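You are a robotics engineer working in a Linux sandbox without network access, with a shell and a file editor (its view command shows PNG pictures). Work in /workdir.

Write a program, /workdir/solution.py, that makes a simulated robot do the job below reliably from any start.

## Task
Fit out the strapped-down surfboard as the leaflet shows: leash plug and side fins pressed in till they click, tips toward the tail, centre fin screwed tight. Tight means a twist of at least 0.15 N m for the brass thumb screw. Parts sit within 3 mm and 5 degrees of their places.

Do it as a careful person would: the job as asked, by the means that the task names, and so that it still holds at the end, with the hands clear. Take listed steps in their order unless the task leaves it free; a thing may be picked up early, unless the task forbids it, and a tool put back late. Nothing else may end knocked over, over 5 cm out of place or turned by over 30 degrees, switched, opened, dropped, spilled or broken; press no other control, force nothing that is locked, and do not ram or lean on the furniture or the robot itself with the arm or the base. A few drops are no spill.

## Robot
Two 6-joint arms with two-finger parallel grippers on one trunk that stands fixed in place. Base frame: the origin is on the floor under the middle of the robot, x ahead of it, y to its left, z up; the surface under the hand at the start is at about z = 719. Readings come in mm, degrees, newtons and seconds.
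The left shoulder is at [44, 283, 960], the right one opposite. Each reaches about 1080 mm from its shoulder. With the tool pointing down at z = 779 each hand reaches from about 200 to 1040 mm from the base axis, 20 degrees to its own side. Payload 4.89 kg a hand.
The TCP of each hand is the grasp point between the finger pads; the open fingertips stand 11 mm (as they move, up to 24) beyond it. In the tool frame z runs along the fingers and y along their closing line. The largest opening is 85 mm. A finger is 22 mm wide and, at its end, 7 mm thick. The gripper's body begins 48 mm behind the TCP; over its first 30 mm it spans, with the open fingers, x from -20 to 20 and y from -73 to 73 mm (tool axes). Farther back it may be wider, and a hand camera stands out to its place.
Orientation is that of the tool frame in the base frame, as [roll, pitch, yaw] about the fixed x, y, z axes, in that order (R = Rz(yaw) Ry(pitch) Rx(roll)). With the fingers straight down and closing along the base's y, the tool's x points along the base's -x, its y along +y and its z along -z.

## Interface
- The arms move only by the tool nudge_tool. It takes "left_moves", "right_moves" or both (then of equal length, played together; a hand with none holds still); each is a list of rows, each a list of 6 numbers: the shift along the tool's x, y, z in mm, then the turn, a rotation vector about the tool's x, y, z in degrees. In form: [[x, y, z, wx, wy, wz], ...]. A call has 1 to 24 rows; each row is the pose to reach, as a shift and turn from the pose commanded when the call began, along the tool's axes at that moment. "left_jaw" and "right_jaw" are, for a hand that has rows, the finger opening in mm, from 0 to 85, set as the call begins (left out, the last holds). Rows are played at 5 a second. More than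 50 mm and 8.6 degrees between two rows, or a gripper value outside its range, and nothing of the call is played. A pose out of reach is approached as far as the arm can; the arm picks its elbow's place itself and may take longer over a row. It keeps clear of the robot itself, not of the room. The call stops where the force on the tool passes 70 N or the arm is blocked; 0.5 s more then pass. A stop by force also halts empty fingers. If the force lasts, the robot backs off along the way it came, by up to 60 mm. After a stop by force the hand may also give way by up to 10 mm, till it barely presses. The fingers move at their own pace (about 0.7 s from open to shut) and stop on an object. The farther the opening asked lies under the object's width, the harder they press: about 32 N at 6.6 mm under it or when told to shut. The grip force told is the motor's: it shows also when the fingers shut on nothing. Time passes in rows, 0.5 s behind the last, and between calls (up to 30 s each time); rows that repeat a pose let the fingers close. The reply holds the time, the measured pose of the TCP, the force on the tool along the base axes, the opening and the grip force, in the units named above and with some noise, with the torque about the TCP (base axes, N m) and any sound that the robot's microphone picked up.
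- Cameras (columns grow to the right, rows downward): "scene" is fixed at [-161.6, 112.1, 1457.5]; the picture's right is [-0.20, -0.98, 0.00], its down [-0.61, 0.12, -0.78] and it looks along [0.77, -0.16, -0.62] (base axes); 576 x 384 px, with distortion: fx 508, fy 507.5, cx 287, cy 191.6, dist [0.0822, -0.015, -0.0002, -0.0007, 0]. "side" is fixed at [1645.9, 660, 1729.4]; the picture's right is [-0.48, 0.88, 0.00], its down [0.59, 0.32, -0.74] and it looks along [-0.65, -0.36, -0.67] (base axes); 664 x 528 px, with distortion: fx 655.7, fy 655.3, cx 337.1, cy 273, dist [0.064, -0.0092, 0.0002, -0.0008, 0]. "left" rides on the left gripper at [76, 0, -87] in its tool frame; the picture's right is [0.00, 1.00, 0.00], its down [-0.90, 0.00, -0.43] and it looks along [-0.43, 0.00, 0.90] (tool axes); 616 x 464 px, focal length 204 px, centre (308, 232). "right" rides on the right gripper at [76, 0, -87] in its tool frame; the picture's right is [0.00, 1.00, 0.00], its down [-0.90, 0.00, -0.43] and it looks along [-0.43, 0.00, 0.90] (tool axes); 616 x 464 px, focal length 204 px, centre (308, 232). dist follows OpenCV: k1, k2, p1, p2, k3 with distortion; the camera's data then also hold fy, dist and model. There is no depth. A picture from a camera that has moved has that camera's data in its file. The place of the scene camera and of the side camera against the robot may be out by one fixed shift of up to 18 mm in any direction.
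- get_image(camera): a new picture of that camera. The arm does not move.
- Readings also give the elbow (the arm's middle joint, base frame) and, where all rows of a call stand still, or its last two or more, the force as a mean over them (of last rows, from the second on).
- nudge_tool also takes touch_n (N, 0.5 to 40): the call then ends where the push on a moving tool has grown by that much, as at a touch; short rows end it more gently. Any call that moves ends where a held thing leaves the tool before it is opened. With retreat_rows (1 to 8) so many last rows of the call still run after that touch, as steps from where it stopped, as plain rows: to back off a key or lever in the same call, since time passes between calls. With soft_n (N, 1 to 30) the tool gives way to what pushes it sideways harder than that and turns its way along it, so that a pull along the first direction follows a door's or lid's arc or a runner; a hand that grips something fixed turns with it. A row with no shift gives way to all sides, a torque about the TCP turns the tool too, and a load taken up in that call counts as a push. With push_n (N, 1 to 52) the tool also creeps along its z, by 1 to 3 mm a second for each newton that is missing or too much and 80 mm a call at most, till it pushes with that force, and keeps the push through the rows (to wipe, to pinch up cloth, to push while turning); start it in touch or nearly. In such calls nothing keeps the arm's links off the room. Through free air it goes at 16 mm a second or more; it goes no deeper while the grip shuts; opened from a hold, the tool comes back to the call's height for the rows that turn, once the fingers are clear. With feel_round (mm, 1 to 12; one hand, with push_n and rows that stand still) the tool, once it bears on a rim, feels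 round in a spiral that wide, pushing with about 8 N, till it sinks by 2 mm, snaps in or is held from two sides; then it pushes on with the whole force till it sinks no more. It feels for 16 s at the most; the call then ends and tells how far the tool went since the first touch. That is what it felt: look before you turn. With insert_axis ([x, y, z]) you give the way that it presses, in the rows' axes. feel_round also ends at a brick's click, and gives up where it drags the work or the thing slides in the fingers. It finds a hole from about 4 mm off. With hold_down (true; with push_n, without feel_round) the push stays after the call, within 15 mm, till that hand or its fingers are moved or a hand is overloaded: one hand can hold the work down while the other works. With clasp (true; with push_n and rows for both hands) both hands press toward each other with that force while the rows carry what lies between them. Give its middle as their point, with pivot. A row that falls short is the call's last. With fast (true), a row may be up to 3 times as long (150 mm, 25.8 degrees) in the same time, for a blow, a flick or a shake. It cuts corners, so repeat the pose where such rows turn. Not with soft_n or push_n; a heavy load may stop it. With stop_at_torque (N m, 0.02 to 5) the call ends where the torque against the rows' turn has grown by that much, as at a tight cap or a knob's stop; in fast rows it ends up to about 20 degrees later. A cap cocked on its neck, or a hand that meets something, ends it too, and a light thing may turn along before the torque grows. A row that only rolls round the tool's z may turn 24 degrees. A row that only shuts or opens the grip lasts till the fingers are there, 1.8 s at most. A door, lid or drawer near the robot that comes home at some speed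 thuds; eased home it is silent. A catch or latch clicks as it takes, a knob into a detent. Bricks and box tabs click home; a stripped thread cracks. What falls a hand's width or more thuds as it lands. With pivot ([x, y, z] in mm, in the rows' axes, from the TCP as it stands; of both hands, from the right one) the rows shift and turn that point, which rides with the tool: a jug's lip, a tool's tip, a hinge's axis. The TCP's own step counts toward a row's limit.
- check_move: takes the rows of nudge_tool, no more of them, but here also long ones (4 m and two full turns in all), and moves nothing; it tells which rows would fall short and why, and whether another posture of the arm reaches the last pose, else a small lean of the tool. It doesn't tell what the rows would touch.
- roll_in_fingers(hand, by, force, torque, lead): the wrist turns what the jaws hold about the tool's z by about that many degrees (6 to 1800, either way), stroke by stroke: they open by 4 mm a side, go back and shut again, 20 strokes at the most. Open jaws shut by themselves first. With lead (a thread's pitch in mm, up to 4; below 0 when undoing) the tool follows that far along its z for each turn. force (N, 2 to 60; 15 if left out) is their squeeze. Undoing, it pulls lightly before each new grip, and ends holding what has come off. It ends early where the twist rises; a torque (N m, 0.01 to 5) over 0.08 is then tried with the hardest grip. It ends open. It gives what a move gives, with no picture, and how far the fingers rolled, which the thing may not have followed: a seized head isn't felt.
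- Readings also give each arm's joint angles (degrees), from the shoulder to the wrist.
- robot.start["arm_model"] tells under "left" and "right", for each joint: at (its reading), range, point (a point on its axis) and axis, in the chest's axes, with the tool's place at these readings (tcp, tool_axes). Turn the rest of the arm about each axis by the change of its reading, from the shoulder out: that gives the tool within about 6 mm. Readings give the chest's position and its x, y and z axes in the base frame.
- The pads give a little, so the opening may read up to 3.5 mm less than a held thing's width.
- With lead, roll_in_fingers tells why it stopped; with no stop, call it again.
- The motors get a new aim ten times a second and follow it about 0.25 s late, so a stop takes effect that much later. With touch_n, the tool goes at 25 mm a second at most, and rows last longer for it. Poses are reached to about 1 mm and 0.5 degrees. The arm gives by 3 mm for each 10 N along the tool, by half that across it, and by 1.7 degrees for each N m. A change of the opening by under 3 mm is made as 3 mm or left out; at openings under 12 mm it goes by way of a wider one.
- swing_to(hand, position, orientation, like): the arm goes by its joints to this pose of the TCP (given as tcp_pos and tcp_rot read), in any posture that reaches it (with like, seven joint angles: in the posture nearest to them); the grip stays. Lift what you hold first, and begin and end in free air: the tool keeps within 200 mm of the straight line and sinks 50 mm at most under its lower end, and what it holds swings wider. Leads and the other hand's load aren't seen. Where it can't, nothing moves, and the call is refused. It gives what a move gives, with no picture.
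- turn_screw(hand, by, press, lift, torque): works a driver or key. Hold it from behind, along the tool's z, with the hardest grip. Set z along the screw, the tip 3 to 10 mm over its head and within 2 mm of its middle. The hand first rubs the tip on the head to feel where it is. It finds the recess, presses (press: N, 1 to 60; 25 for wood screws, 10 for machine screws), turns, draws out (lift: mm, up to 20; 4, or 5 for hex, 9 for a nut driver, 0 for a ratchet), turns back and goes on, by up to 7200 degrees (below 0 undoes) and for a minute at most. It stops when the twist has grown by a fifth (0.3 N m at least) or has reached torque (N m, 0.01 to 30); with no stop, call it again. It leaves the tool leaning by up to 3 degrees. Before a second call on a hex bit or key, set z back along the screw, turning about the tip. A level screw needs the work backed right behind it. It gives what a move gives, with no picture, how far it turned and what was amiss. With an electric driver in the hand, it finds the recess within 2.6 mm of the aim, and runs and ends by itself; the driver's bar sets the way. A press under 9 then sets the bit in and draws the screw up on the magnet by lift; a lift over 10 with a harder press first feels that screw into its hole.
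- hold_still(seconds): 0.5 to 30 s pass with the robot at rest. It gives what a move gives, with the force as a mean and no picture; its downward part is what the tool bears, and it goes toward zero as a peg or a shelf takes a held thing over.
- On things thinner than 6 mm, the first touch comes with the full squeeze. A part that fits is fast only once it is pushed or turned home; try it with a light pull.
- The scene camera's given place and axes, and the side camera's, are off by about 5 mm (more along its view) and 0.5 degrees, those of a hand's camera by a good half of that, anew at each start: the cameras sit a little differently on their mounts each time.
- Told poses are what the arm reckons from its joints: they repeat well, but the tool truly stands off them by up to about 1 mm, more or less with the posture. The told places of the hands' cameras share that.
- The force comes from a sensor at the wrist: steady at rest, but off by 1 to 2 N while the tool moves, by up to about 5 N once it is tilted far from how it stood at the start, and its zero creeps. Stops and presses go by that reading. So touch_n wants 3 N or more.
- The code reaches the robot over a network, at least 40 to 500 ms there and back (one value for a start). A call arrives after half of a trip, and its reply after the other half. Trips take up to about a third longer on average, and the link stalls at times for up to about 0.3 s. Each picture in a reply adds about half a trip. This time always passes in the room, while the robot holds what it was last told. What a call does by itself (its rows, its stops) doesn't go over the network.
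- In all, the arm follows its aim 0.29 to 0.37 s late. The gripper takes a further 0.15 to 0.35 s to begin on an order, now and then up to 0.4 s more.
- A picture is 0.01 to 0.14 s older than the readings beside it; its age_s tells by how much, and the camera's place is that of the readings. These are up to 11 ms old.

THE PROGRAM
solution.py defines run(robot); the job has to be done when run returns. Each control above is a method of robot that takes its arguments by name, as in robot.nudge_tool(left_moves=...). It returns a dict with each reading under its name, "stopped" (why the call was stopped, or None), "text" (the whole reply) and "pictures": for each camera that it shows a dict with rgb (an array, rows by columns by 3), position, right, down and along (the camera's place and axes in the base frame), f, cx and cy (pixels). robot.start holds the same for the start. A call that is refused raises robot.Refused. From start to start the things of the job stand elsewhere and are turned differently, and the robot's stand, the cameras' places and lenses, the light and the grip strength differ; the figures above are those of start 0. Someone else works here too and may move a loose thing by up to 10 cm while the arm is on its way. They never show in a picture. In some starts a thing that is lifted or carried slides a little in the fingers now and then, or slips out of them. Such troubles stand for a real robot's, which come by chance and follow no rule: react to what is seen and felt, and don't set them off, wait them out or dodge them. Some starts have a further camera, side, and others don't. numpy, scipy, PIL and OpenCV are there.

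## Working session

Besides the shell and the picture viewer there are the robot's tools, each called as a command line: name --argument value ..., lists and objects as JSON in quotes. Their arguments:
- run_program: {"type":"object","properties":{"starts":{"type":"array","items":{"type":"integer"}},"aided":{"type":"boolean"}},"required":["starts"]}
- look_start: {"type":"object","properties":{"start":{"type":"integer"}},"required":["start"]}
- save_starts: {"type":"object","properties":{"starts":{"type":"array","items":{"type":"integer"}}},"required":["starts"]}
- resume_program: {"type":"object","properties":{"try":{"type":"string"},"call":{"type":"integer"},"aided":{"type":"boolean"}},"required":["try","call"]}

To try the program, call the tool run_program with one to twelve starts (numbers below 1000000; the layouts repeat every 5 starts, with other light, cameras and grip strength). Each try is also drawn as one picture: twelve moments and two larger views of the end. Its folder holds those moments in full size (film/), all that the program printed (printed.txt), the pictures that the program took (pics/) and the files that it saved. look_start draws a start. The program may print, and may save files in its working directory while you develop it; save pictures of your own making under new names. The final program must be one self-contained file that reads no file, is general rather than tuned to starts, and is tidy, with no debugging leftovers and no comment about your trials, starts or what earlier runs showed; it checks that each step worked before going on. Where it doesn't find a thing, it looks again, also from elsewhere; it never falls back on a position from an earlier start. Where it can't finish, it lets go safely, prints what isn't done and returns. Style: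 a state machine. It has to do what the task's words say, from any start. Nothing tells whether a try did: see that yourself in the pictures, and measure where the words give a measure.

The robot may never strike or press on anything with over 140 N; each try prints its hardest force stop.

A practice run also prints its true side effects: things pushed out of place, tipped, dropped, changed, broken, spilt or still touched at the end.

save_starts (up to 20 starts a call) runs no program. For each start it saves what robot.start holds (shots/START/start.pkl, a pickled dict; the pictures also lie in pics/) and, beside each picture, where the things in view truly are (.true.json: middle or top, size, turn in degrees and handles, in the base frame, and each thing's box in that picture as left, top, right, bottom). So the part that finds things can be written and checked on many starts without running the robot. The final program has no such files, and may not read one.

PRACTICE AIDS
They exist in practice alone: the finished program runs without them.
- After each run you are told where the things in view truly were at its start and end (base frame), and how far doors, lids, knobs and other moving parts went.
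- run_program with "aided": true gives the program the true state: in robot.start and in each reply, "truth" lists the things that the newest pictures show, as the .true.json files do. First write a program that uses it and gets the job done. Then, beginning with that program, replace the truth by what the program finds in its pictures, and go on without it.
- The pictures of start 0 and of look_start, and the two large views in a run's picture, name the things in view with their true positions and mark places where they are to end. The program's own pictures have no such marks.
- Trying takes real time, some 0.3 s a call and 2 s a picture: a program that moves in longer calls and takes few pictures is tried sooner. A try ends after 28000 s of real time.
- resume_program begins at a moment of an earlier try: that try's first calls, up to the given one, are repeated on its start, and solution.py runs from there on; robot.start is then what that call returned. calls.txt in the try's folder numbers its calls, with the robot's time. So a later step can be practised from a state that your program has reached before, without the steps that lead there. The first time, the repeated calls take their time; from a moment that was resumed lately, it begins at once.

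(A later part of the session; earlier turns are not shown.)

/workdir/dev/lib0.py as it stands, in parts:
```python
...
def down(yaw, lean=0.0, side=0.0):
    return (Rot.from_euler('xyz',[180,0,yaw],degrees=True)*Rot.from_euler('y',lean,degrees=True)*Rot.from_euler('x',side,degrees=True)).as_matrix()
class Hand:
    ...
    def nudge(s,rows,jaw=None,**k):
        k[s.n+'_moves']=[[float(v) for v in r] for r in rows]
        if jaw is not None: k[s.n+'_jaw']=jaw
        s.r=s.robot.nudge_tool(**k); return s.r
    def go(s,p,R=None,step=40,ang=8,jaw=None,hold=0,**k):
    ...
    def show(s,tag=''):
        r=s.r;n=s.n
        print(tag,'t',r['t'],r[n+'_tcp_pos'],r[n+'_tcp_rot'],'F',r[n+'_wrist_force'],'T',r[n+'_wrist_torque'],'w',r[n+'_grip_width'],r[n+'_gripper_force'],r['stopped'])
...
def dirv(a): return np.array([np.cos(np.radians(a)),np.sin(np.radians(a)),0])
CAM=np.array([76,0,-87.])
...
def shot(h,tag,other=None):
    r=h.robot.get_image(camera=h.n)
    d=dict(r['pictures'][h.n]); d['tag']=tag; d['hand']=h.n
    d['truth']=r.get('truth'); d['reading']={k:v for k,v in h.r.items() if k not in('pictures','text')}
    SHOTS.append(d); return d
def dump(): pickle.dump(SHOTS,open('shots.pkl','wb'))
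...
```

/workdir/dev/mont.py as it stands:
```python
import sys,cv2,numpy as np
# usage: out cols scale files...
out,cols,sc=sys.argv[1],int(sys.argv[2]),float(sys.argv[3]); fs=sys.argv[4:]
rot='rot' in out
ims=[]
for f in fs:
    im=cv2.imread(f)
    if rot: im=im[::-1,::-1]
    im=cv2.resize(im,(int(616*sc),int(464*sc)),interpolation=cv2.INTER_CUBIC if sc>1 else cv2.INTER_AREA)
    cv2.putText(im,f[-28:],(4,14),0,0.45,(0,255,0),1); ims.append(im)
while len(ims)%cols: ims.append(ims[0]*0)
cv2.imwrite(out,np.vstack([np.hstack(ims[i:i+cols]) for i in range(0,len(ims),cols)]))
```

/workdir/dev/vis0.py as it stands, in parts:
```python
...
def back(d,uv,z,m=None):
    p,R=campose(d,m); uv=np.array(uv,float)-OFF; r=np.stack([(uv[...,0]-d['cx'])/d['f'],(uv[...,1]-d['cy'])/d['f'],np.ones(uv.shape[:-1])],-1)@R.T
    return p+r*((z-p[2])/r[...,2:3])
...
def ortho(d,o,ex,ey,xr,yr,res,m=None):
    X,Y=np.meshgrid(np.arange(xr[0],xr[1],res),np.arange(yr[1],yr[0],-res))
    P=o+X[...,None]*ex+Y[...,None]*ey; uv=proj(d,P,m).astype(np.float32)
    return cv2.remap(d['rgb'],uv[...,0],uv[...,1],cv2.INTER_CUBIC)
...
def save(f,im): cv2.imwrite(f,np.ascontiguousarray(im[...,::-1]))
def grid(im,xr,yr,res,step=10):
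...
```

View /tmp/a.png

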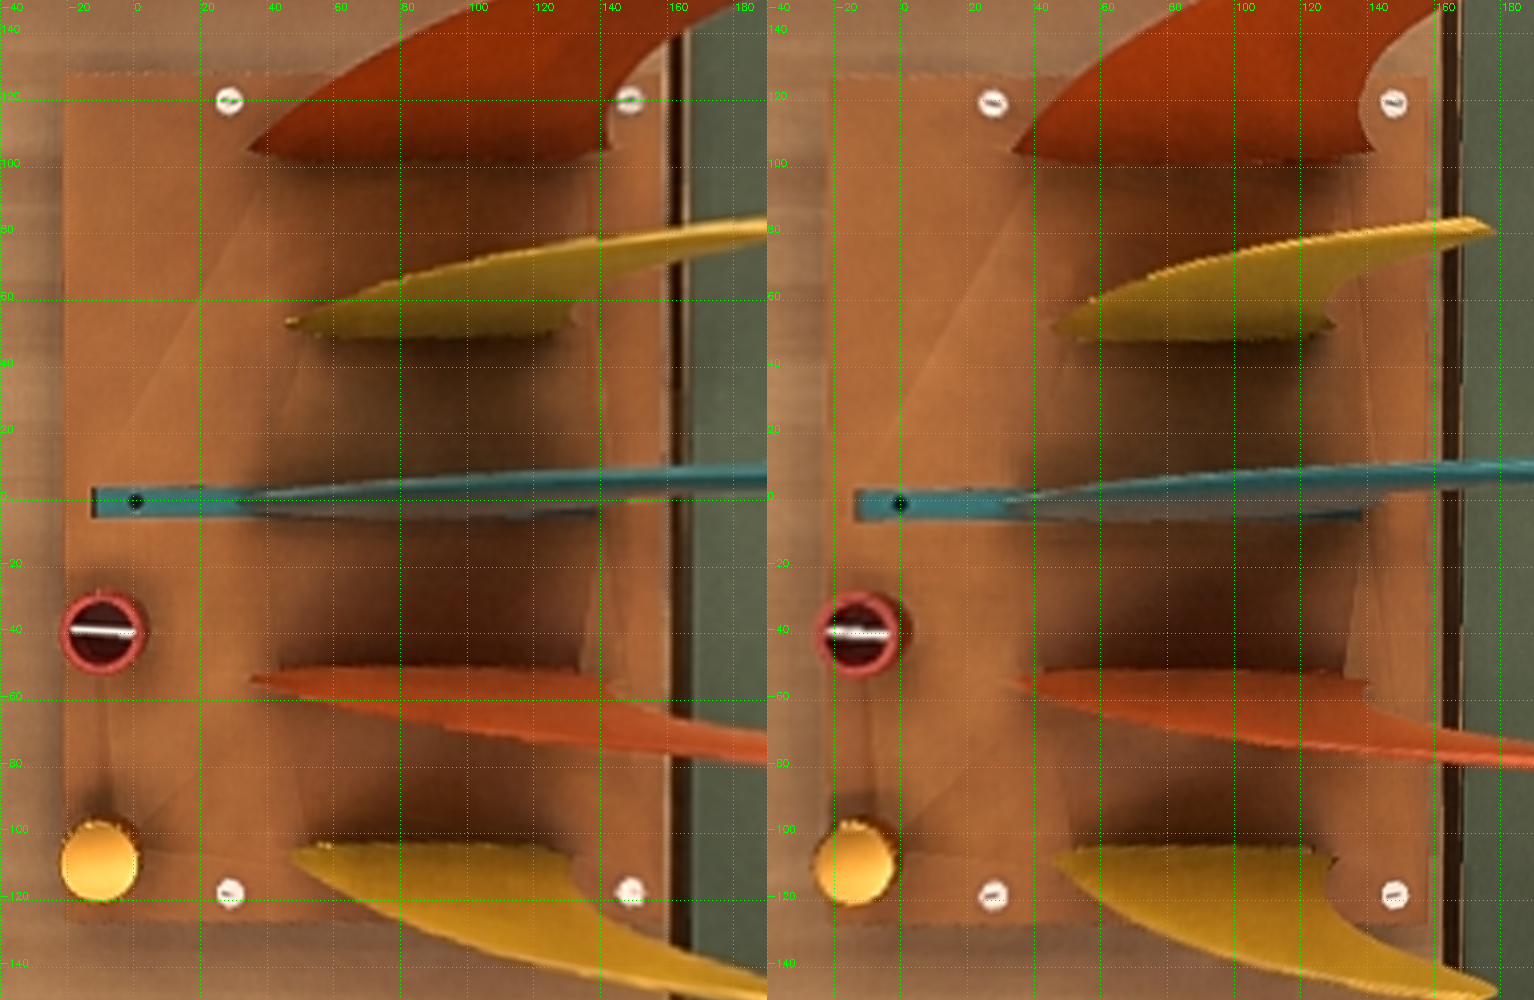

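View /tmp/b.png

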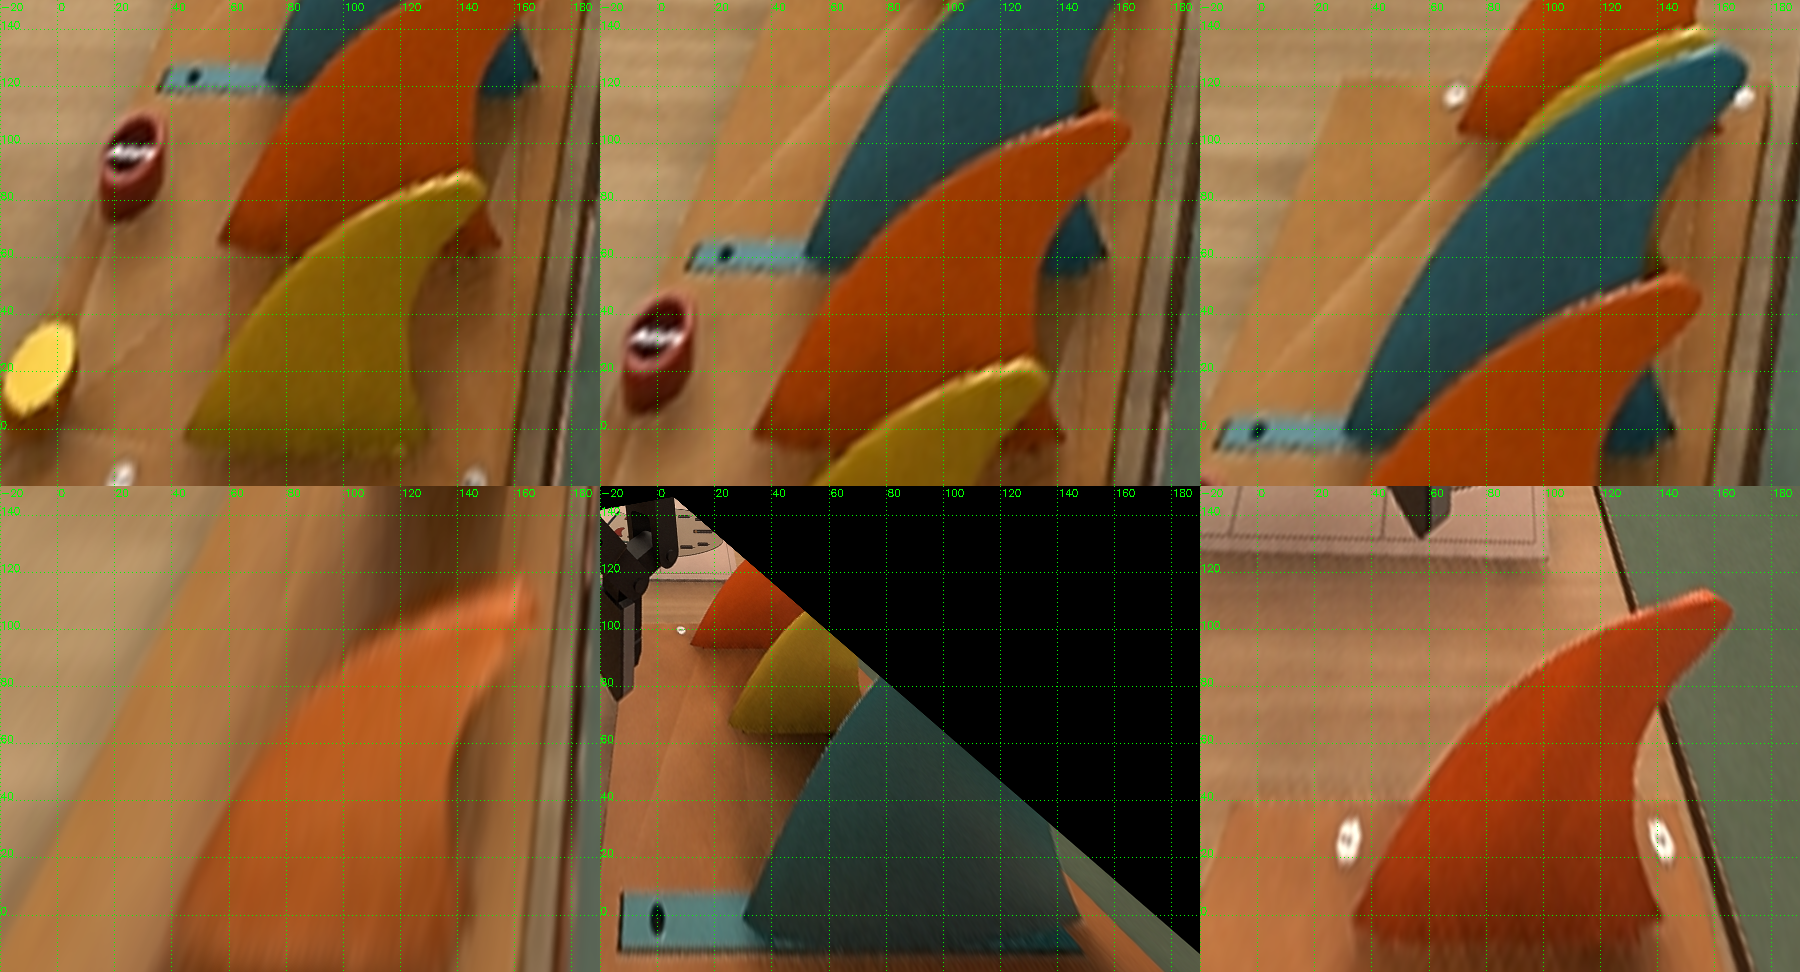

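View /tmp/c.png

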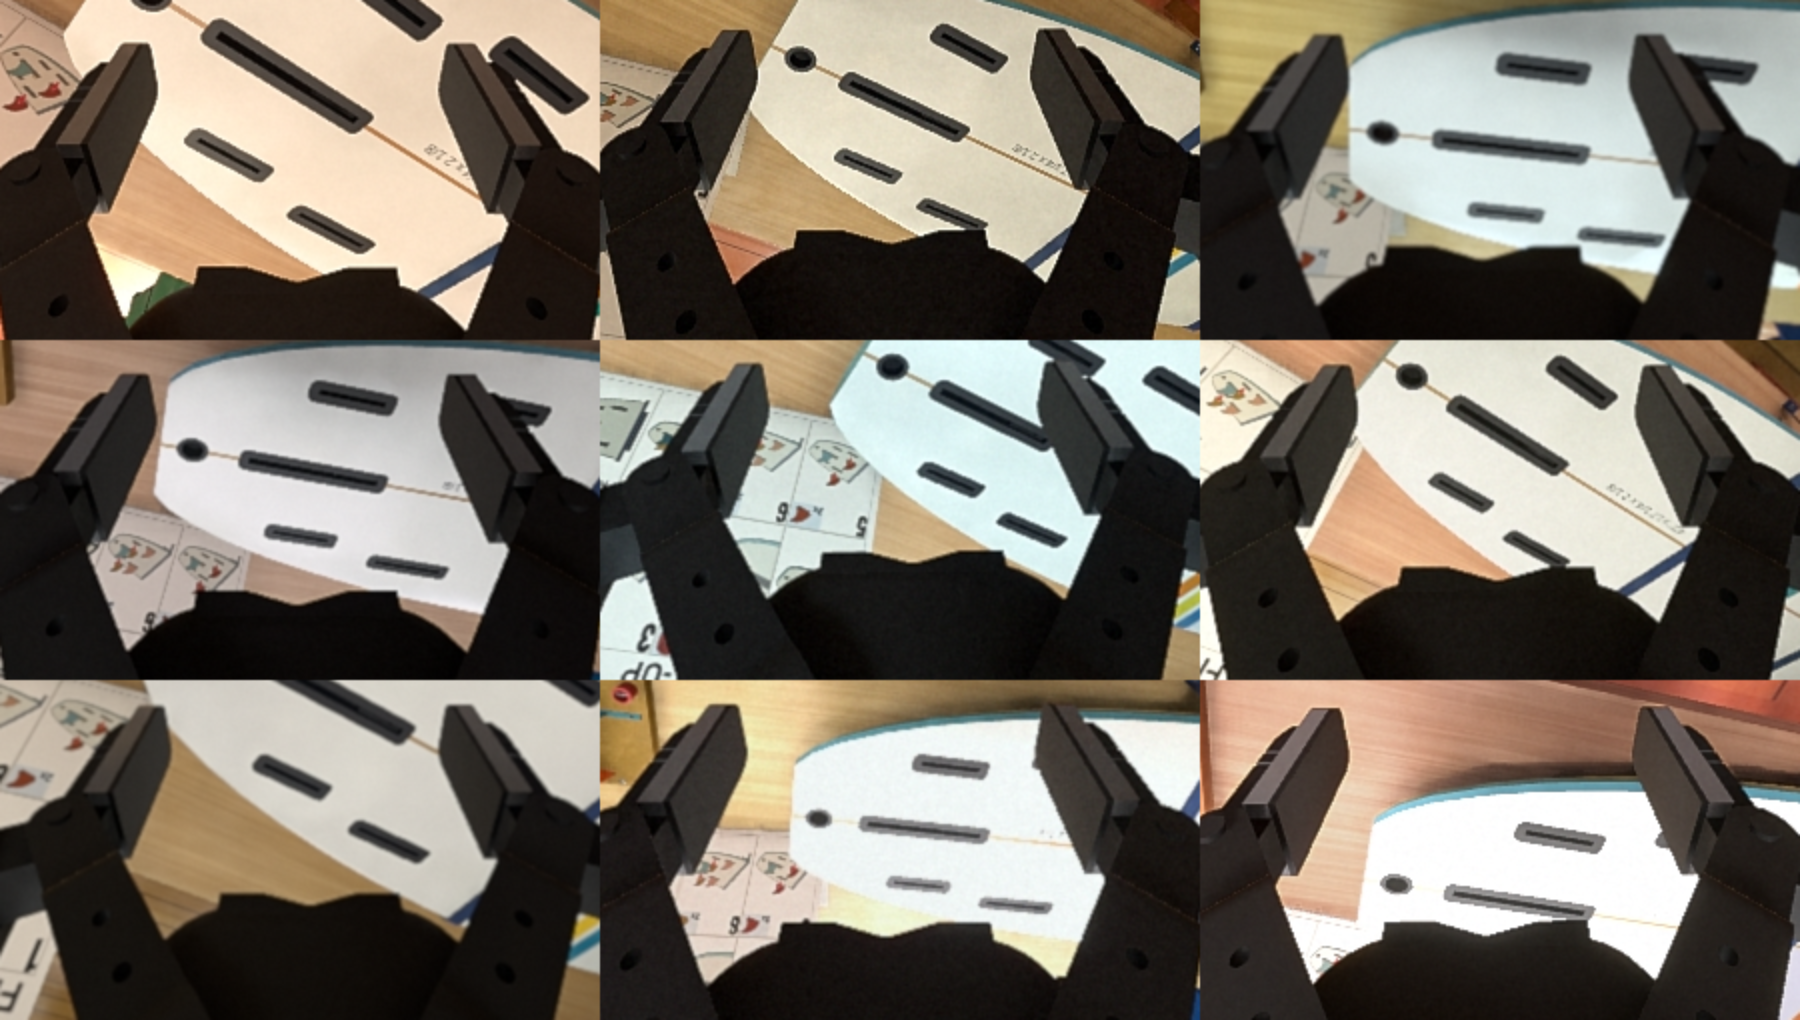

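```bash
cd /workdir; cat > /tmp/d.py <<'E'
import sys; sys.path.insert(0,'dev')
from vis0 import *
import json,glob,itertools
np.set_printoptions(precision=1,suppress=True,linewidth=150)
M=np.array([0,-138.2,-150+110j,-150-110j,-300+135j,-300-135j]); ML=np.array([36,173,94,94,112,112])
def find(d,z=811):
    g=d['rgb'].min(2); bg=cv2.morphologyEx(g,cv2.MORPH_CLOSE,np.ones((41,41),np.uint8))
    dark=((d['rgb'].max(2)<0.6*bg)&(bg>80)).astype(np.uint8)
    n,lab,st,cen=cv2.connectedComponentsWithStats(dark); B=[]
    for i in range(1,n):
        if not 15<st[i,4]<6000: continue
        v,u=np.nonzero(lab==i); P=back(d,np.c_[u,v],z)[:,:2].astype(np.float32); c,s,a=cv2.minAreaRect(P)
        if 20<max(s)<220 and 15<min(s)<50: B.append((c[0]+1j*c[1],max(s)))
    if len(B)<4: return None
    C=np.array([b[0] for b in B]);L=np.array([b[1] for b in B]); best=(0,)
    for i,j in itertools.permutations(range(len(B)),2):
        for a,b in itertools.combinations(range(6),2):
            s=(C[i]-C[j])/(M[a]-M[b])
            if not 0.85<abs(s)<1.15: continue
            Q=(M-M[a])*s+C[i]; D=np.abs(Q[:,None]-C)+np.abs(ML[:,None]*abs(s)-L)*0.5; sc=np.maximum(0,1-D.min(1)/20).sum()
            if sc>best[0]: best=(sc,Q[0],np.degrees(np.angle(s)),abs(s))
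    return best
for i in range(5):
    s=pickle.load(open(f'shots/{i}/start.pkl','rb'))
    T=json.load(open(f'shots/{i}/pics/000_scene.true.json'))['things']; z=[t for t in T if 'teal' in t['name']][0]['foot_top_z'][0]+88
    r=[find(d,z) for d in s['pictures'].values()]; b=max([x for x in r if x],key=lambda x:x[0]); print(i,b)
    Q=M*np.exp(1j*np.radians(b[2]))+b[1]
    K=np.array([t['centre'][0]+1j*t['centre'][1] for t in T if t['name']!='leaflet'])
    print('  boxes',Q); 
    for n,o in (('L',60+420j),('R',60-420j)): print('  ',n,'board',np.abs(Q-o),'rack',np.abs(K-o))
for i in range(20):
    for t in json.load(open(f'shots/{i}/pics/000_scene.true.json'))['things']:
        if 'plug' in t['name'] or t['tilt']: print(i,t)
E
python3 /tmp/d.py
```

```text
0 (np.float64(5.621970412053244), np.complex128(717.7532958984375+119.56059265136719j), np.float64(-129.10147315066817), np.float64(0.994715592937853))
  boxes [ 717.8+119.6j  804.9+226.8j  897.7+166.6j  727. +305.3j 1011.7+267.2j  802.2+437.5j]
   L board [723.1 769.6 875.2 676.8 963.9 742.4] rack [660.5 616.3 768.5 565.6 716.8 541.6 605.4]
   R board [ 850.7  986.5 1022.7  985.4 1173.9 1134.1] rack [482.7 454.7 499.6 453.5 481.3 558.4 562.2]
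1 (np.float64(5.671877574646096), np.complex128(729.2232666015625+192.69615173339844j), np.float64(-121.96720390409344), np.float64(1.0125703605882268))
  boxes [ 729.2+192.7j  802.4+309.9j  902. +261.7j  715.3+378.2j 1002.6+375.7j  773.5+518.7j]
   L board [706.8 750.5 856.7 656.7 943.6 720.3] rack [641.9 597.5 749.  547.6 697.9 521.6 582.2]
   R board [ 907.3 1041.1 1083.3 1032.7 1233.5 1179.1] rack [556.3 522.6 579.5 516.  558.9 620.2 626.6]
2 (np.float64(5.37162239965957), np.complex128(828.4814614382657-143.1975390694358j), np.float64(-99.00714949158213), np.float64(0.9954841754986575))
  boxes [ 828.5-143.2j  850.1  -6.7j  960.6 -12.3j  743.3 +22.2j 1008.8+132.j   742.1+174.2j]
   L board [952.8 898.  999.  790.7 991.5 725. ] rack [1089.6 1067.  1180.8 1030.4 1139.7  955.9 1001.4]
   R board [ 816.8  891.7  988.6  813.9 1097.7  904.7] rack [649.  594.9 753.4 542.3 700.7 564.9 620.2]
3 (np.float64(5.657804805048471), np.complex128(823.2544741579995-190.41529424159464j), np.float64(-103.71163369241802), np.float64(0.9928668912875248))
  boxes [ 823.3-190.4j  856.  -56.2j  965.7 -70.8j  751.9 -18.6j 1025.5 +69.j   763.2+133.j ]
   L board [ 977.3  927.6 1030.1  819.3 1027.3  759.5] rack [1114.5 1089.8 1206.1 1051.8 1164.6  979.3 1029.4]
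   R board [ 797.   875.2  970.7  799.9 1082.3  894.6] rack [612.6 557.4 716.8 504.6 663.9 526.2 585. ]
4 (np.float64(5.462037073049518), np.complex128(703.251708984375+198.8538818359375j), np.float64(-120.96410710608853), np.float64(0.9958558228270401))
  boxes [703.3+198.9j 774.4+317.4j 874.8+270.9j 686.1+384.1j 973.4+386.6j 741.8+525.6j]
   L board [680.2 721.7 828.3 627.1 914.  690. ] rack [633.  590.9 739.5 541.9 688.3 509.1 559.3]
   R board [ 892.6 1026.6 1068.2 1019.1 1218.6 1165.8] rack [533.7 500.  558.3 493.3 536.  598.6 595.7]
0 {'name': 'red leash plug', 'centre': [465.0, -30.0, 746.0], 'size': [24.0, 24.0, 18.0], 'yaw': -133.0, 'tilt': 0, 'foot_top_z': [737.0, 755.0], 'box': [288, 269, 301, 284]}
1 {'name': 'red leash plug', 'centre': [494.0, 32.0, 743.0], 'size': [24.0, 24.0, 18.0], 'yaw': -117.0, 'tilt': 0, 'foot_top_z': [734.0, 752.0], 'box': [374, 205, 383, 214]}
2 {'name': 'red leash plug', 'centre': [678.0, -368.0, 752.0], 'size': [24.0, 24.0, 18.0], 'yaw': -101.0, 'tilt': 0, 'foot_top_z': [743.0, 761.0], 'box': [154, 209, 165, 220]}
3 {'name': 'red leash plug', 'centre': [645.0, -427.0, 749.0], 'size': [24.0, 24.0, 18.0], 'yaw': -110.0, 'tilt': 0, 'foot_top_z': [740.0, 758.0], 'box': [307, 277, 317, 289]}
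4 {'name': 'red leash plug', 'centre': [456.0, 25.0, 745.0], 'size': [24.0, 24.0, 18.0], 'yaw': -123.0, 'tilt': 0, 'foot_top_z': [736.0, 754.0], 'box': [377, 191, 387, 200]}
5 {'name': 'red leash plug', 'centre': [465.0, -30.0, 746.0], 'size': [24.0, 24.0, 18.0], 'yaw': -133.0, 'tilt': 0, 'foot_top_z': [737.0, 755.0], 'box': [386, 186, 396, 196]}
6 {'name': 'red leash plug', 'centre': [494.0, 32.0, 743.0], 'size': [24.0, 24.0, 18.0], 'yaw': -117.0, 'tilt': 0, 'foot_top_z': [734.0, 752.0], 'box': [165, 195, 176, 206]}
7 {'name': 'red leash plug', 'centre': [678.0, -368.0, 752.0], 'size': [24.0, 24.0, 18.0], 'yaw': -101.0, 'tilt': 0, 'foot_top_z': [743.0, 761.0], 'box': [383, 180, 392, 190]}
8 {'name': 'red leash plug', 'centre': [645.0, -427.0, 749.0], 'size': [24.0, 24.0, 18.0], 'yaw': -110.0, 'tilt': 0, 'foot_top_z': [740.0, 758.0], 'box': [372, 155, 381, 165]}
9 {'name': 'red leash plug', 'centre': [456.0, 25.0, 745.0], 'size': [24.0, 24.0, 18.0], 'yaw': -123.0, 'tilt': 0, 'foot_top_z': [736.0, 754.0], 'box': [388, 186, 398, 196]}
10 {'name': 'red leash plug', 'centre': [465.0, -29.0, 746.0], 'size': [24.0, 24.0, 18.0], 'yaw': -133.0, 'tilt': 0, 'foot_top_z': [737.0, 755.0], 'box': [375, 171, 386, 181]}
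11 {'name': 'red leash plug', 'centre': [494.0, 32.0, 743.0], 'size': [24.0, 24.0, 18.0], 'yaw': -117.0, 'tilt': 0, 'foot_top_z': [734.0, 752.0], 'box': [387, 194, 397, 204]}
12 {'name': 'red leash plug', 'centre': [678.0, -368.0, 752.0], 'size': [24.0, 24.0, 18.0], 'yaw': -101.0, 'tilt': 0, 'foot_top_z': [743.0, 761.0], 'box': [277, 284, 288, 297]}
13 {'name': 'red leash plug', 'centre': [645.0, -427.0, 749.0], 'size': [24.0, 24.0, 18.0], 'yaw': -110.0, 'tilt': 0, 'foot_top_z': [740.0, 758.0], 'box': [274, 284, 285, 297]}
14 {'name': 'red leash plug', 'centre': [456.0, 25.0, 745.0], 'size': [24.0, 24.0, 18.0], 'yaw': -123.0, 'tilt': 0, 'foot_top_z': [736.0, 754.0], 'box': [383, 180, 392, 190]}
15 {'name': 'red leash plug', 'centre': [465.0, -30.0, 746.0], 'size': [24.0, 24.0, 18.0], 'yaw': -133.0, 'tilt': 0, 'foot_top_z': [737.0, 755.0], 'box': [296, 278, 306, 291]}
16 {'name': 'red leash plug', 'centre': [494.0, 32.0, 743.0], 'size': [24.0, 24.0, 18.0], 'yaw': -117.0, 'tilt': 0, 'foot_top_z': [734.0, 752.0], 'box': [391, 191, 399, 200]}
17 {'name': 'red leash plug', 'centre': [678.0, -368.0, 752.0], 'size': [24.0, 24.0, 18.0], 'yaw': -101.0, 'tilt': 0, 'foot_top_z': [743.0, 761.0], 'box': [282, 287, 293, 301]}
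18 {'name': 'red leash plug', 'centre': [645.0, -427.0, 749.0], 'size': [24.0, 24.0, 18.0], 'yaw': -110.0, 'tilt': 0, 'foot_top_z': [740.0, 758.0], 'box': [375, 167, 384, 177]}
19 {'name': 'red leash plug', 'centre': [456.0, 25.0, 745.0], 'size': [24.0, 24.0, 18.0], 'yaw': -123.0, 'tilt': 0, 'foot_top_z': [736.0, 754.0], 'box': [301, 290, 313, 305]}
```

```bash
cd /workdir; cat >> dev/lib0.py <<'E'
def extra(r):
    import re
    return [l for l in r['text'].split('\n') if not re.match(r'(t:|left_|right_|chest|left joints|right joints)',l)]
def frame(o,yaw):
    o=np.array(o,float); return lambda x,y,z: o+dirv(yaw)*x+dirv(yaw+90)*y+np.array([0,0,z])
def fine(h,p,R,n=2):
    for i in range(n): h.go(p,R,hold=1)
E
cat > dev/e3.py <<'E'
def run(robot):
    L=Hand(robot,'left'); Rr=Hand(robot,'right')
    Rr.go([450,-600,1100])
    Y=-128.86; B=frame([710.45,105.8,811],Y); K=frame(np.array([490.3,-59.2,738])+88*dirv(Y),Y)
    R=down(Y+180)
    L.go(K(12,-53,200),R,jaw=30); L.show('a')
    for i in range(3): L.nudge([[0]*6]*2); L.show('zero')
    for i in range(4): L.nudge([[0.2,0,0,0,0,0]]*2); L.show('+.2x')
    for i in range(3): L.go(K(12,-53,200),R,hold=1); L.show('corr')
    print(K(12,-53,200))
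    L.go(K(12,-53,72),R); fine(L,K(12,-53,72),R); L.show('at'); shot(L,'pre')
    L.nudge([[0]*6],jaw=0); L.show('shut'); print(extra(L.r)); L.nudge([[0]*6]*3); L.show('shut'); shot(L,'shut')
    L.go(K(12,-53,102),R,step=5); L.show('lift'); print(extra(L.r)); shot(L,'lift')
    L.go(K(12,-53,260),R); 
    L.go(B(-60,-135,150),R)
    c=B(-70,-135,130); R2=down(Y-90,-65); Rr.go([420,-200,1080]);
    R2=down(Y-35,-65); cam=c+dirv(Y-35)*200+np.array([0,0,30]); Rr.go(cam-R2@CAM,R2); Rr.show('obs'); shot(Rr,'obs')
    L.go(B(-60,-135,150),down(Y+180+55)); shot(Rr,'obs'); L.show('turned')
    Rr.go([420,-300,1080],down(180))
    L.go(B(-288,-135,100),R); fine(L,B(-288,-135,93),R); L.show('over'); d=shot(L,'over'); print(d['truth']); print(B(-288,-135,93))
    for i in range(22):
        L.nudge([[0,0,1.5,0,0,0]]*3); L.show('dn'); print(extra(L.r))
        if abs(L.r['left_wrist_force'][2])>45: break
    d=shot(L,'in'); print(d['truth'])
    dump()
E
cat dev/lib0.py dev/e3.py > solution.py
```

```text
(no output)
```

run_program --starts '[0]' --aided true

```text
start 0: the program ran to its end; ended at 77 s after 56 calls; force stops 0; side effects: fin large0 is still touched; picture: runs/005_start0/film.png
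truly, at the start (base frame, mm): teal centre fin middle [439.0, -121.0, 798.0], turned -129.0 degrees; orange side fin middle [386.0, -103.0, 787.0], turned -129.0 degrees; orange side fin middle [510.0, -203.0, 787.0], turned -129.0 degrees; yellow side fin middle [346.0, -68.0, 776.0], turned -129.0 degrees; yellow side fin middle [470.0, -168.0, 776.0], turned -129.0 degrees; brass thumb screw middle [415.0, 11.0, 741.0], turned -129.0 degrees; red leash plug middle [465.0, -30.0, 746.0], turned -133.0 degrees; leaflet middle [791.0, -195.0, 852.0], turned -130.0 degrees
truly, at the end (base frame, mm): teal centre fin middle [439.0, -121.0, 798.0], turned -129.0 degrees; orange side fin middle [786.0, 415.0, 859.0], turned -129.0 degrees; orange side fin middle [510.0, -203.0, 787.0], turned -129.0 degrees; yellow side fin middle [346.0, -68.0, 776.0], turned -129.0 degrees; yellow side fin middle [470.0, -168.0, 776.0], turned -129.0 degrees; brass thumb screw middle [415.0, 11.0, 741.0], turned -129.0 degrees; red leash plug middle [465.0, -30.0, 746.0], turned -133.0 degrees
61.3 [786.5, 414.6, 889.3] [-179.9, -0.1, 51.2] F [0.0, 0.0, -0.1] T [-0.01, 0.01, 0.03] w 4.8 29.1 None
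[]
dn t 62.6 [786.4, 414.9, 888.1] [-179.9, -0.1, 51.2] F [0.1, 0.0, -0.4] T [0.0, 0.03, 0.02] w 4.8 29.5 None
[]
dn t 63.9 [786.5, 414.7, 886.7] [-179.9, -0.1, 51.2] F [0.2, -0.1, -0.4] T [0.01, 0.04, 0.02] w 4.8 29.5 None
[]
dn t 65.2 [786.5, 414.7, 884.9] [-179.9, -0.1, 51.2] F [0.3, 0.3, -0.4] T [-0.06, 0.05, 0.02] w 4.8 29.4 None
[]
dn t 66.5 [786.6, 414.9, 884.1] [-180.0, -0.1, 51.2] F [-0.2, 0.3, 2.4] T [-0.05, 0.02, 0.01] w 4.8 30.1 None
[]
dn t 67.8 [786.6, 414.9, 884.0] [-179.9, -0.1, 51.2] F [-0.4, 0.0, 4.8] T [0.0, 0.04, 0.0] w 4.8 29.3 None
[]
dn t 69.2 [786.7, 414.9, 883.8] [-179.9, -0.2, 51.2] F [-1.0, 0.2, 6.4] T [0.02, 0.0, -0.01] w 4.8 29.6 None
[]
dn t 70.5 [786.5, 415.1, 883.0] [-179.9, -0.1, 51.2] F [-2.6, 0.9, 9.2] T [0.01, 0.06, 0.01] w 4.8 29.6 None
['heard: snap']
dn t 71.8 [786.5, 415.1, 883.0] [-179.9, -0.2, 51.2] F [-2.5, -0.1, 10.8] T [0.01, 0.05, 0.01] w 4.8 29.2 None
[]
dn t 73.1 [786.5, 415.1, 883.0] [-180.0, -0.2, 51.2] F [-3.5, -0.2, 14.7] T [0.01, 0.09, 0.0] w 4.8 29.1 None
[]
dn t 74.4 [786.5, 415.1, 883.0] [-180.0, -0.2, 51.2] F [-4.1, -0.4, 16.7] T [0.04, 0.07, 0.01] w 4.8 29.3 None
[]
dn t 75.7 [786.4, 415.2, 883.0] [179.7, -0.2, 51.2] F [-5.0, -0.5, 20.5] T [0.1, 0.09, 0.0] w 5.2 29.7 None
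[]
dn t 77.0 [786.4, 415.2, 883.0] [179.7, -0.1, 51.2] F [-5.6, -0.1, 22.5] T [0.05, 0.1, 0.01] w 5.2 29.5 None
[]
[{'name': 'teal centre fin', 'centre': [439.0, -121.0, 798.0], 'size': [183.0, 9.0, 150.0], 'yaw': -129.0, 'tilt': 0, 'foot_top_z': [723.0, 873.0]}, {'name': 'orange side fin', 'centre': [786.0, 415.0, 859.0], 'size': [133.0, 7.0, 127.0], 'yaw': -129.0, 'tilt': 0, 'foot_top_z': [795.0, 922.0]}, {'name': 'orange side fin', 'centre': [510.0, -203.0, 787.0], 'size': [133.0, 7.0, 127.0], 'yaw': -129.0, 'tilt': 0, 'foot_top_z': [723.0, 850.0]}, {'name': 'yellow side fin', 'centre': [346.0, -68.0, 776.0], 'size': [106.0, 7.0, 106.0], 'yaw': -129.0, 'tilt': 0, 'foot_top_z': [723.0, 829.0]}, {'name': 'yellow side fin', 'centre': [470.0, -168.0, 776.0], 'size': [106.0, 7.0, 106.0], 'yaw': -129.0, 'tilt': 0, 'foot_top_z': [723.0, 829.0]}, {'name': 'brass thumb screw', 'centre': [415.0, 11.0, 741.0], 'size': [24.0, 24.0, 31.0], 'yaw': -129.0, 'tilt': 0, 'foot_top_z': [725.0, 756.0]}, {'name': 'red leash plug', 'centre': [465.0, -30.0, 746.0], 'size': [24.0, 24.0, 18.0], 'yaw': -133.0, 'tilt': 0, 'foot_top_z': [737.0, 755.0]}]
```

```bash
cd /workdir; D=$(ls -d runs/* | tail -1); cat $D/printed.txt | grep -v '^\[\]' | cut -c1-260; F=($(ls $D/pics/*.png | grep -v /000_)); python3 dev/mont.py /tmp/a.png 3 1 ${F[@]}
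```

```text
a t 6.5 [386.2, -103.6, 937.9] [179.8, 0.0, 51.3] F [0.1, 0.1, -0.1] T [0.0, 0.02, 0.02] w 30.5 0.1 None
zero t 7.6 [386.1, -103.7, 937.9] [179.8, 0.0, 51.3] F [0.4, 0.2, -0.5] T [-0.02, 0.07, 0.01] w 30.5 0.0 None
zero t 8.7 [386.1, -103.7, 937.9] [179.8, 0.0, 51.3] F [0.2, -0.1, -0.1] T [0.03, 0.04, 0.01] w 30.5 0.0 None
zero t 9.8 [386.1, -103.7, 937.9] [179.8, 0.0, 51.3] F [0.4, 0.4, -0.1] T [-0.05, 0.06, 0.01] w 30.5 0.1 None
+.2x t 10.9 [386.1, -103.7, 937.9] [179.8, 0.0, 51.3] F [0.4, 0.2, 0.1] T [-0.02, 0.06, 0.01] w 30.5 0.2 None
+.2x t 12.1 [386.1, -103.7, 937.9] [179.8, 0.0, 51.3] F [0.7, 0.2, 0.1] T [-0.01, 0.12, 0.01] w 30.5 0.0 None
+.2x t 13.2 [386.2, -102.9, 938.0] [179.8, 0.0, 51.3] F [0.2, -0.4, 0.2] T [0.08, 0.04, 0.02] w 30.5 0.1 None
+.2x t 14.3 [386.2, -102.9, 937.9] [179.8, 0.0, 51.3] F [0.3, -0.3, 0.2] T [0.06, 0.05, 0.01] w 30.5 0.0 None
corr t 15.4 [387.2, -104.1, 937.7] [-179.7, 0.2, 51.3] F [0.0, -0.2, 0.1] T [0.03, 0.0, 0.01] w 30.5 0.1 None
corr t 16.5 [386.1, -103.8, 938.9] [179.8, 0.0, 50.8] F [-0.2, -0.1, -0.2] T [0.02, -0.01, 0.0] w 30.5 0.1 None
corr t 17.6 [386.2, -104.0, 937.8] [-179.9, -0.5, 51.3] F [0.5, -0.3, -0.1] T [0.05, 0.07, 0.02] w 30.5 0.0 None
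[ 386.28792909 -103.81489779  938.        ]
at t 21.3 [386.4, -103.6, 810.7] [179.8, 0.0, 51.3] F [0.1, -0.1, 0.1] T [0.02, 0.01, 0.03] w 30.5 0.1 None
shut t 22.8 [386.4, -103.5, 810.7] [179.8, 0.0, 51.3] F [0.1, -0.1, 0.3] T [0.02, 0.06, 0.01] w 5.2 29.0 None
shut t 24.1 [386.4, -103.5, 810.7] [179.8, 0.0, 51.3] F [-0.1, -0.2, 0.0] T [0.02, 0.01, 0.02] w 4.8 28.8 None
lift t 26.2 [386.1, -103.6, 839.9] [-179.8, 0.2, 51.3] F [0.0, -0.5, -1.1] T [0.06, 0.0, 0.0] w 5.2 29.0 None
obs t 37.8 [563.8, 219.9, 1002.8] [-179.7, 64.7, -163.8] F [2.1, -1.4, 0.6] T [0.04, 0.16, 0.19] w 85.2 0.2 None
turned t 40.1 [642.5, 237.4, 960.5] [-179.9, 0.1, 106.1] F [-0.1, -0.4, -0.8] T [0.05, -0.02, 0.01] w 4.8 29.6 None
over t 48.1 [786.6, 414.9, 904.5] [-179.9, -0.1, 51.2] F [0.0, -0.3, -0.7] T [0.03, 0.01, 0.0] w 4.8 29.9 None
[{'name': 'teal centre fin', 'centre': [439.0, -121.0, 798.0], 'size': [183.0, 9.0, 150.0], 'yaw': -129.0, 'tilt': 0, 'foot_top_z': [723.0, 873.0]}, {'name': 'orange side fin', 'centre': [786.0, 415.0, 881.0], 'size': [133.0, 7.0, 127.0], 'yaw': -129.0, 'tilt'
[786.02485791 414.76187605 904.        ]
dn t 49.5 [786.4, 415.0, 903.3] [-179.9, -0.1, 51.2] F [-0.1, -0.1, -0.5] T [0.0, -0.01, 0.01] w 4.8 29.3 None
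dn t 50.9 [786.3, 415.0, 901.3] [-179.9, -0.1, 51.2] F [-0.1, -0.2, -0.2] T [0.02, 0.0, 0.01] w 4.8 29.4 None
dn t 52.1 [786.3, 414.7, 899.8] [-179.9, -0.1, 51.2] F [0.3, -0.2, -0.4] T [0.01, 0.05, 0.02] w 4.8 29.7 None
dn t 53.5 [786.6, 415.1, 898.4] [-179.9, -0.1, 51.2] F [-0.3, -0.3, -0.1] T [0.04, -0.04, 0.02] w 4.8 29.3 None
dn t 54.8 [786.3, 415.1, 897.2] [-179.9, -0.1, 51.2] F [0.0, -0.4, -0.3] T [0.05, 0.02, 0.02] w 4.8 28.6 None
dn t 56.1 [786.5, 414.7, 894.8] [-179.9, -0.1, 51.2] F [0.1, -0.2, -0.1] T [0.02, 0.03, 0.02] w 4.8 29.2 None
dn t 57.4 [786.5, 414.8, 893.7] [-179.9, -0.1, 51.2] F [0.1, -0.1, -0.6] T [0.01, 0.03, 0.03] w 4.8 29.2 None
dn t 58.7 [786.6, 414.9, 892.5] [-179.9, -0.1, 51.2] F [0.3, -0.1, -0.4] T [0.02, 0.05, 0.03] w 4.8 29.4 None
dn t 60.0 [786.7, 414.9, 890.5] [-179.9, -0.1, 51.2] F [0.1, -0.3, -0.5] T [0.04, 0.04, 0.02] w 4.8 29.2 None
dn t 61.3 [786.5, 414.6, 889.3] [-179.9, -0.1, 51.2] F [0.0, 0.0, -0.1] T [-0.01, 0.01, 0.03] w 4.8 29.1 None
dn t 62.6 [786.4, 414.9, 888.1] [-179.9, -0.1, 51.2] F [0.1, 0.0, -0.4] T [0.0, 0.03, 0.02] w 4.8 29.5 None
dn t 63.9 [786.5, 414.7, 886.7] [-179.9, -0.1, 51.2] F [0.2, -0.1, -0.4] T [0.01, 0.04, 0.02] w 4.8 29.5 None
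dn t 65.2 [786.5, 414.7, 884.9] [-179.9, -0.1, 51.2] F [0.3, 0.3, -0.4] T [-0.06, 0.05, 0.02] w 4.8 29.4 None
dn t 66.5 [786.6, 414.9, 884.1] [-180.0, -0.1, 51.2] F [-0.2, 0.3, 2.4] T [-0.05, 0.02, 0.01] w 4.8 30.1 None
dn t 67.8 [786.6, 414.9, 884.0] [-179.9, -0.1, 51.2] F [-0.4, 0.0, 4.8] T [0.0, 0.04, 0.0] w 4.8 29.3 None
dn t 69.2 [786.7, 414.9, 883.8] [-179.9, -0.2, 51.2] F [-1.0, 0.2, 6.4] T [0.02, 0.0, -0.01] w 4.8 29.6 None
dn t 70.5 [786.5, 415.1, 883.0] [-179.9, -0.1, 51.2] F [-2.6, 0.9, 9.2] T [0.01, 0.06, 0.01] w 4.8 29.6 None
['heard: snap']
dn t 71.8 [786.5, 415.1, 883.0] [-179.9, -0.2, 51.2] F [-2.5, -0.1, 10.8] T [0.01, 0.05, 0.01] w 4.8 29.2 None
dn t 73.1 [786.5, 415.1, 883.0] [-180.0, -0.2, 51.2] F [-3.5, -0.2, 14.7] T [0.01, 0.09, 0.0] w 4.8 29.1 None
dn t 74.4 [786.5, 415.1, 883.0] [-180.0, -0.2, 51.2] F [-4.1, -0.4, 16.7] T [0.04, 0.07, 0.01] w 4.8 29.3 None
dn t 75.7 [786.4, 415.2, 883.0] [179.7, -0.2, 51.2] F [-5.0, -0.5, 20.5] T [0.1, 0.09, 0.0] w 5.2 29.7 None
dn t 77.0 [786.4, 415.2, 883.0] [179.7, -0.1, 51.2] F [-5.6, -0.1, 22.5] T [0.05, 0.1, 0.01] w 5.2 29.5 None
[{'name': 'teal centre fin', 'centre': [439.0, -121.0, 798.0], 'size': [183.0, 9.0, 150.0], 'yaw': -129.0, 'tilt': 0, 'foot_top_z': [723.0, 873.0]}, {'name': 'orange side fin', 'centre': [786.0, 415.0, 859.0], 'size': [133.0, 7.0, 127.0], 'yaw': -129.0, 'tilt'
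```

View /tmp/a.png

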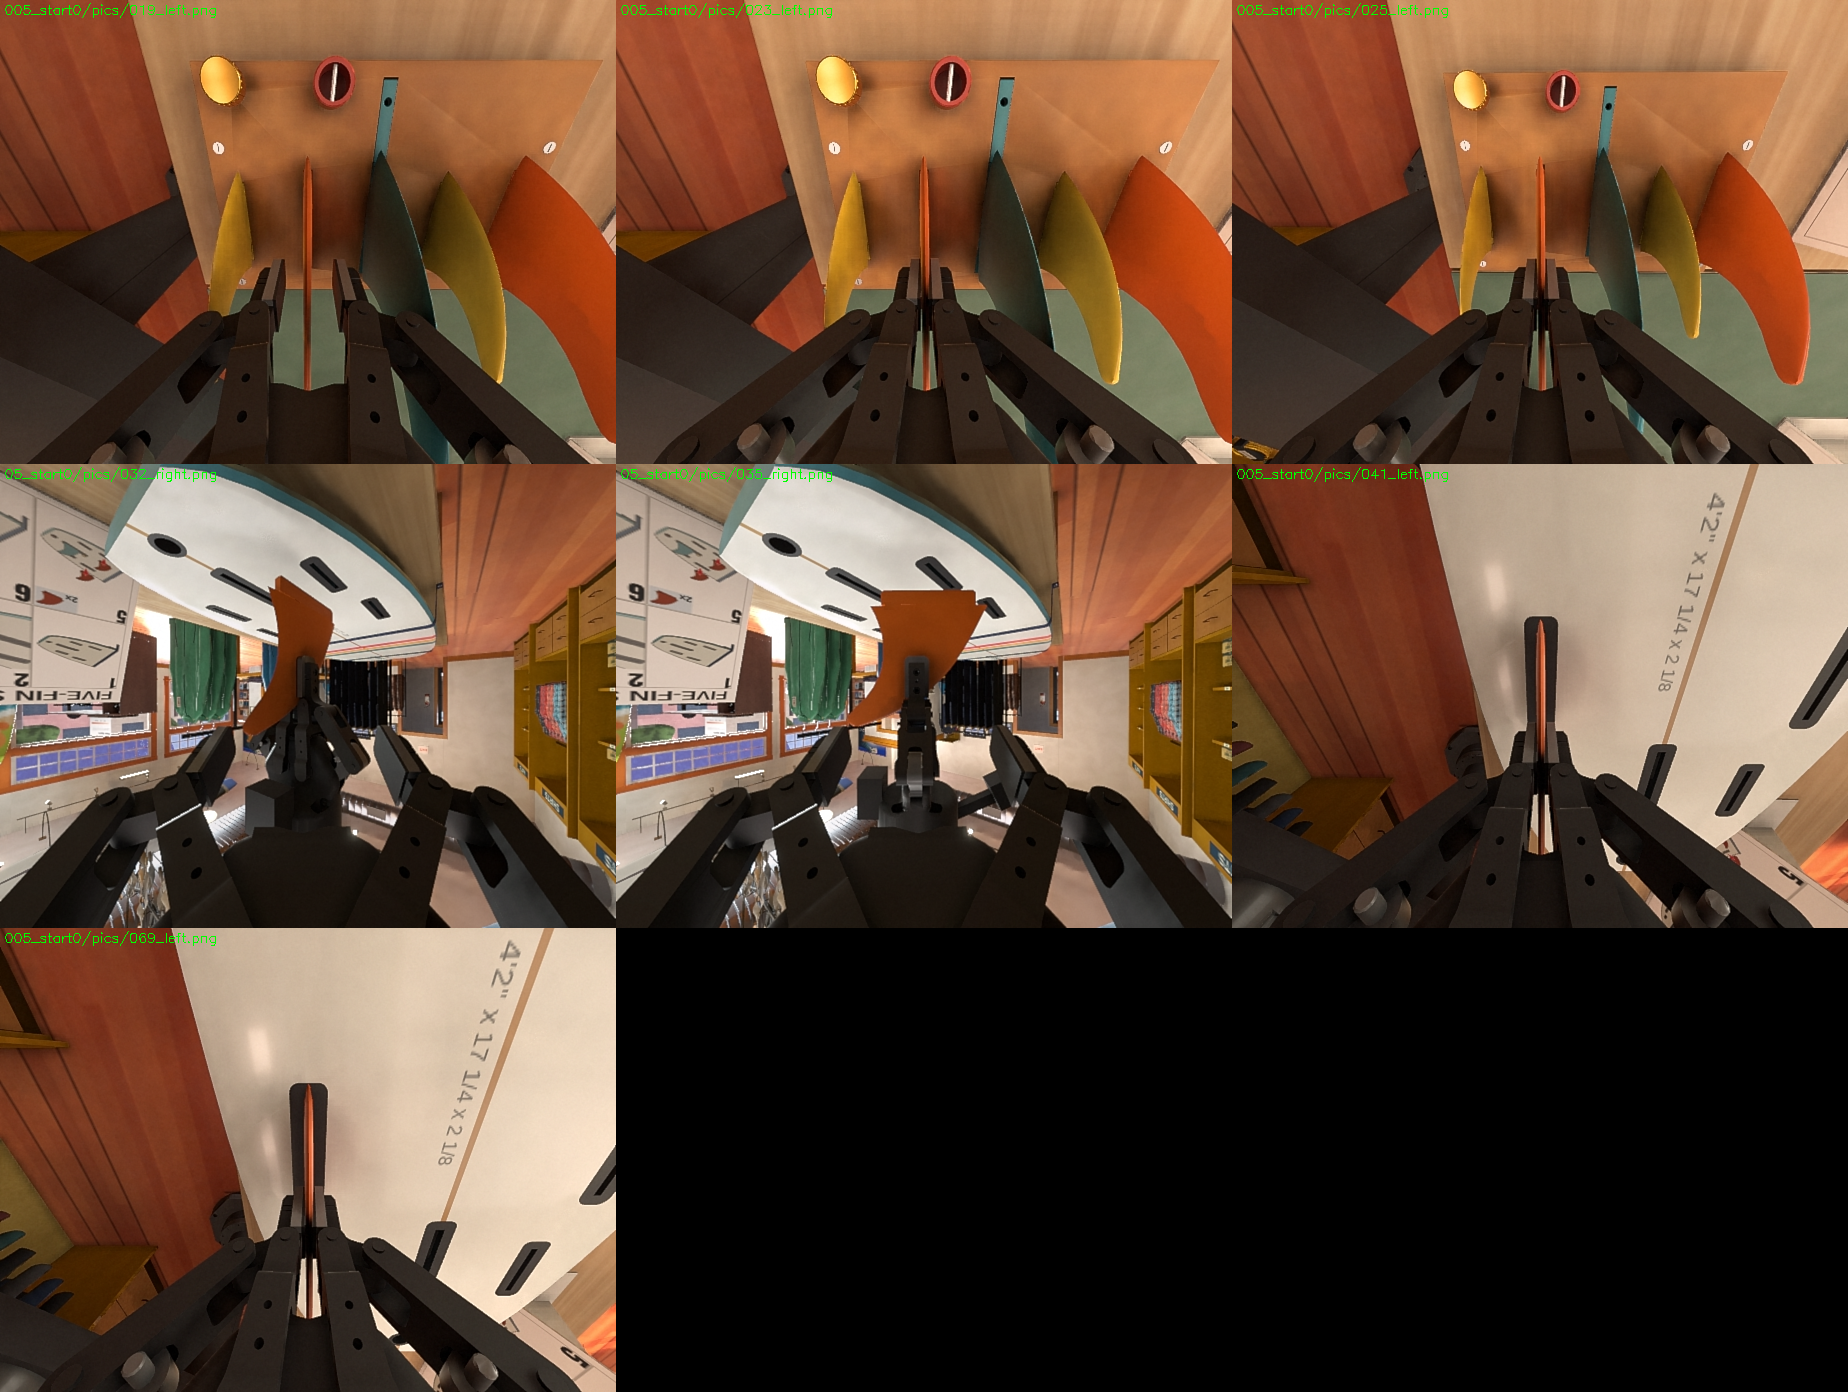

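```bash
cd /workdir; cat > /tmp/c.py <<'E'
import sys; sys.path.insert(0,'dev')
from vis0 import *
S=pickle.load(open('runs/005_start0/shots.pkl','rb'))
d=S[4]; o=np.array([642.5,237.4,960.5]); ex=dirv(106.1+180)
xr,yr=(-130,110),(-110,160)
a=ortho(d,o,ex,np.array([0,0,1.]),xr,yr,0.22); a=(255*(a/255.)**0.6).astype(np.uint8)
save('/tmp/a.png',grid(a,xr,yr,0.22,20))
print(S[-1]['reading'].keys())
E
python3 /tmp/c.py
```

```text
dict_keys(['stopped', 't', 'left_tcp_pos', 'left_tcp_rot', 'left_wrist_force', 'left_mean force', 'left_wrist_torque', 'left_grip_width', 'left_gripper_force', 'left_joint angles', 'left_elbow', 'right_tcp_pos', 'right_tcp_rot', 'right_wrist_force', 'right_mean force', 'right_wrist_torque', 'right_grip_width', 'right_gripper_force', 'right_joint angles', 'right_elbow', "left joints allow a turn about the tool's z of", 'chest position', 'chest axes', 'truth'])
```

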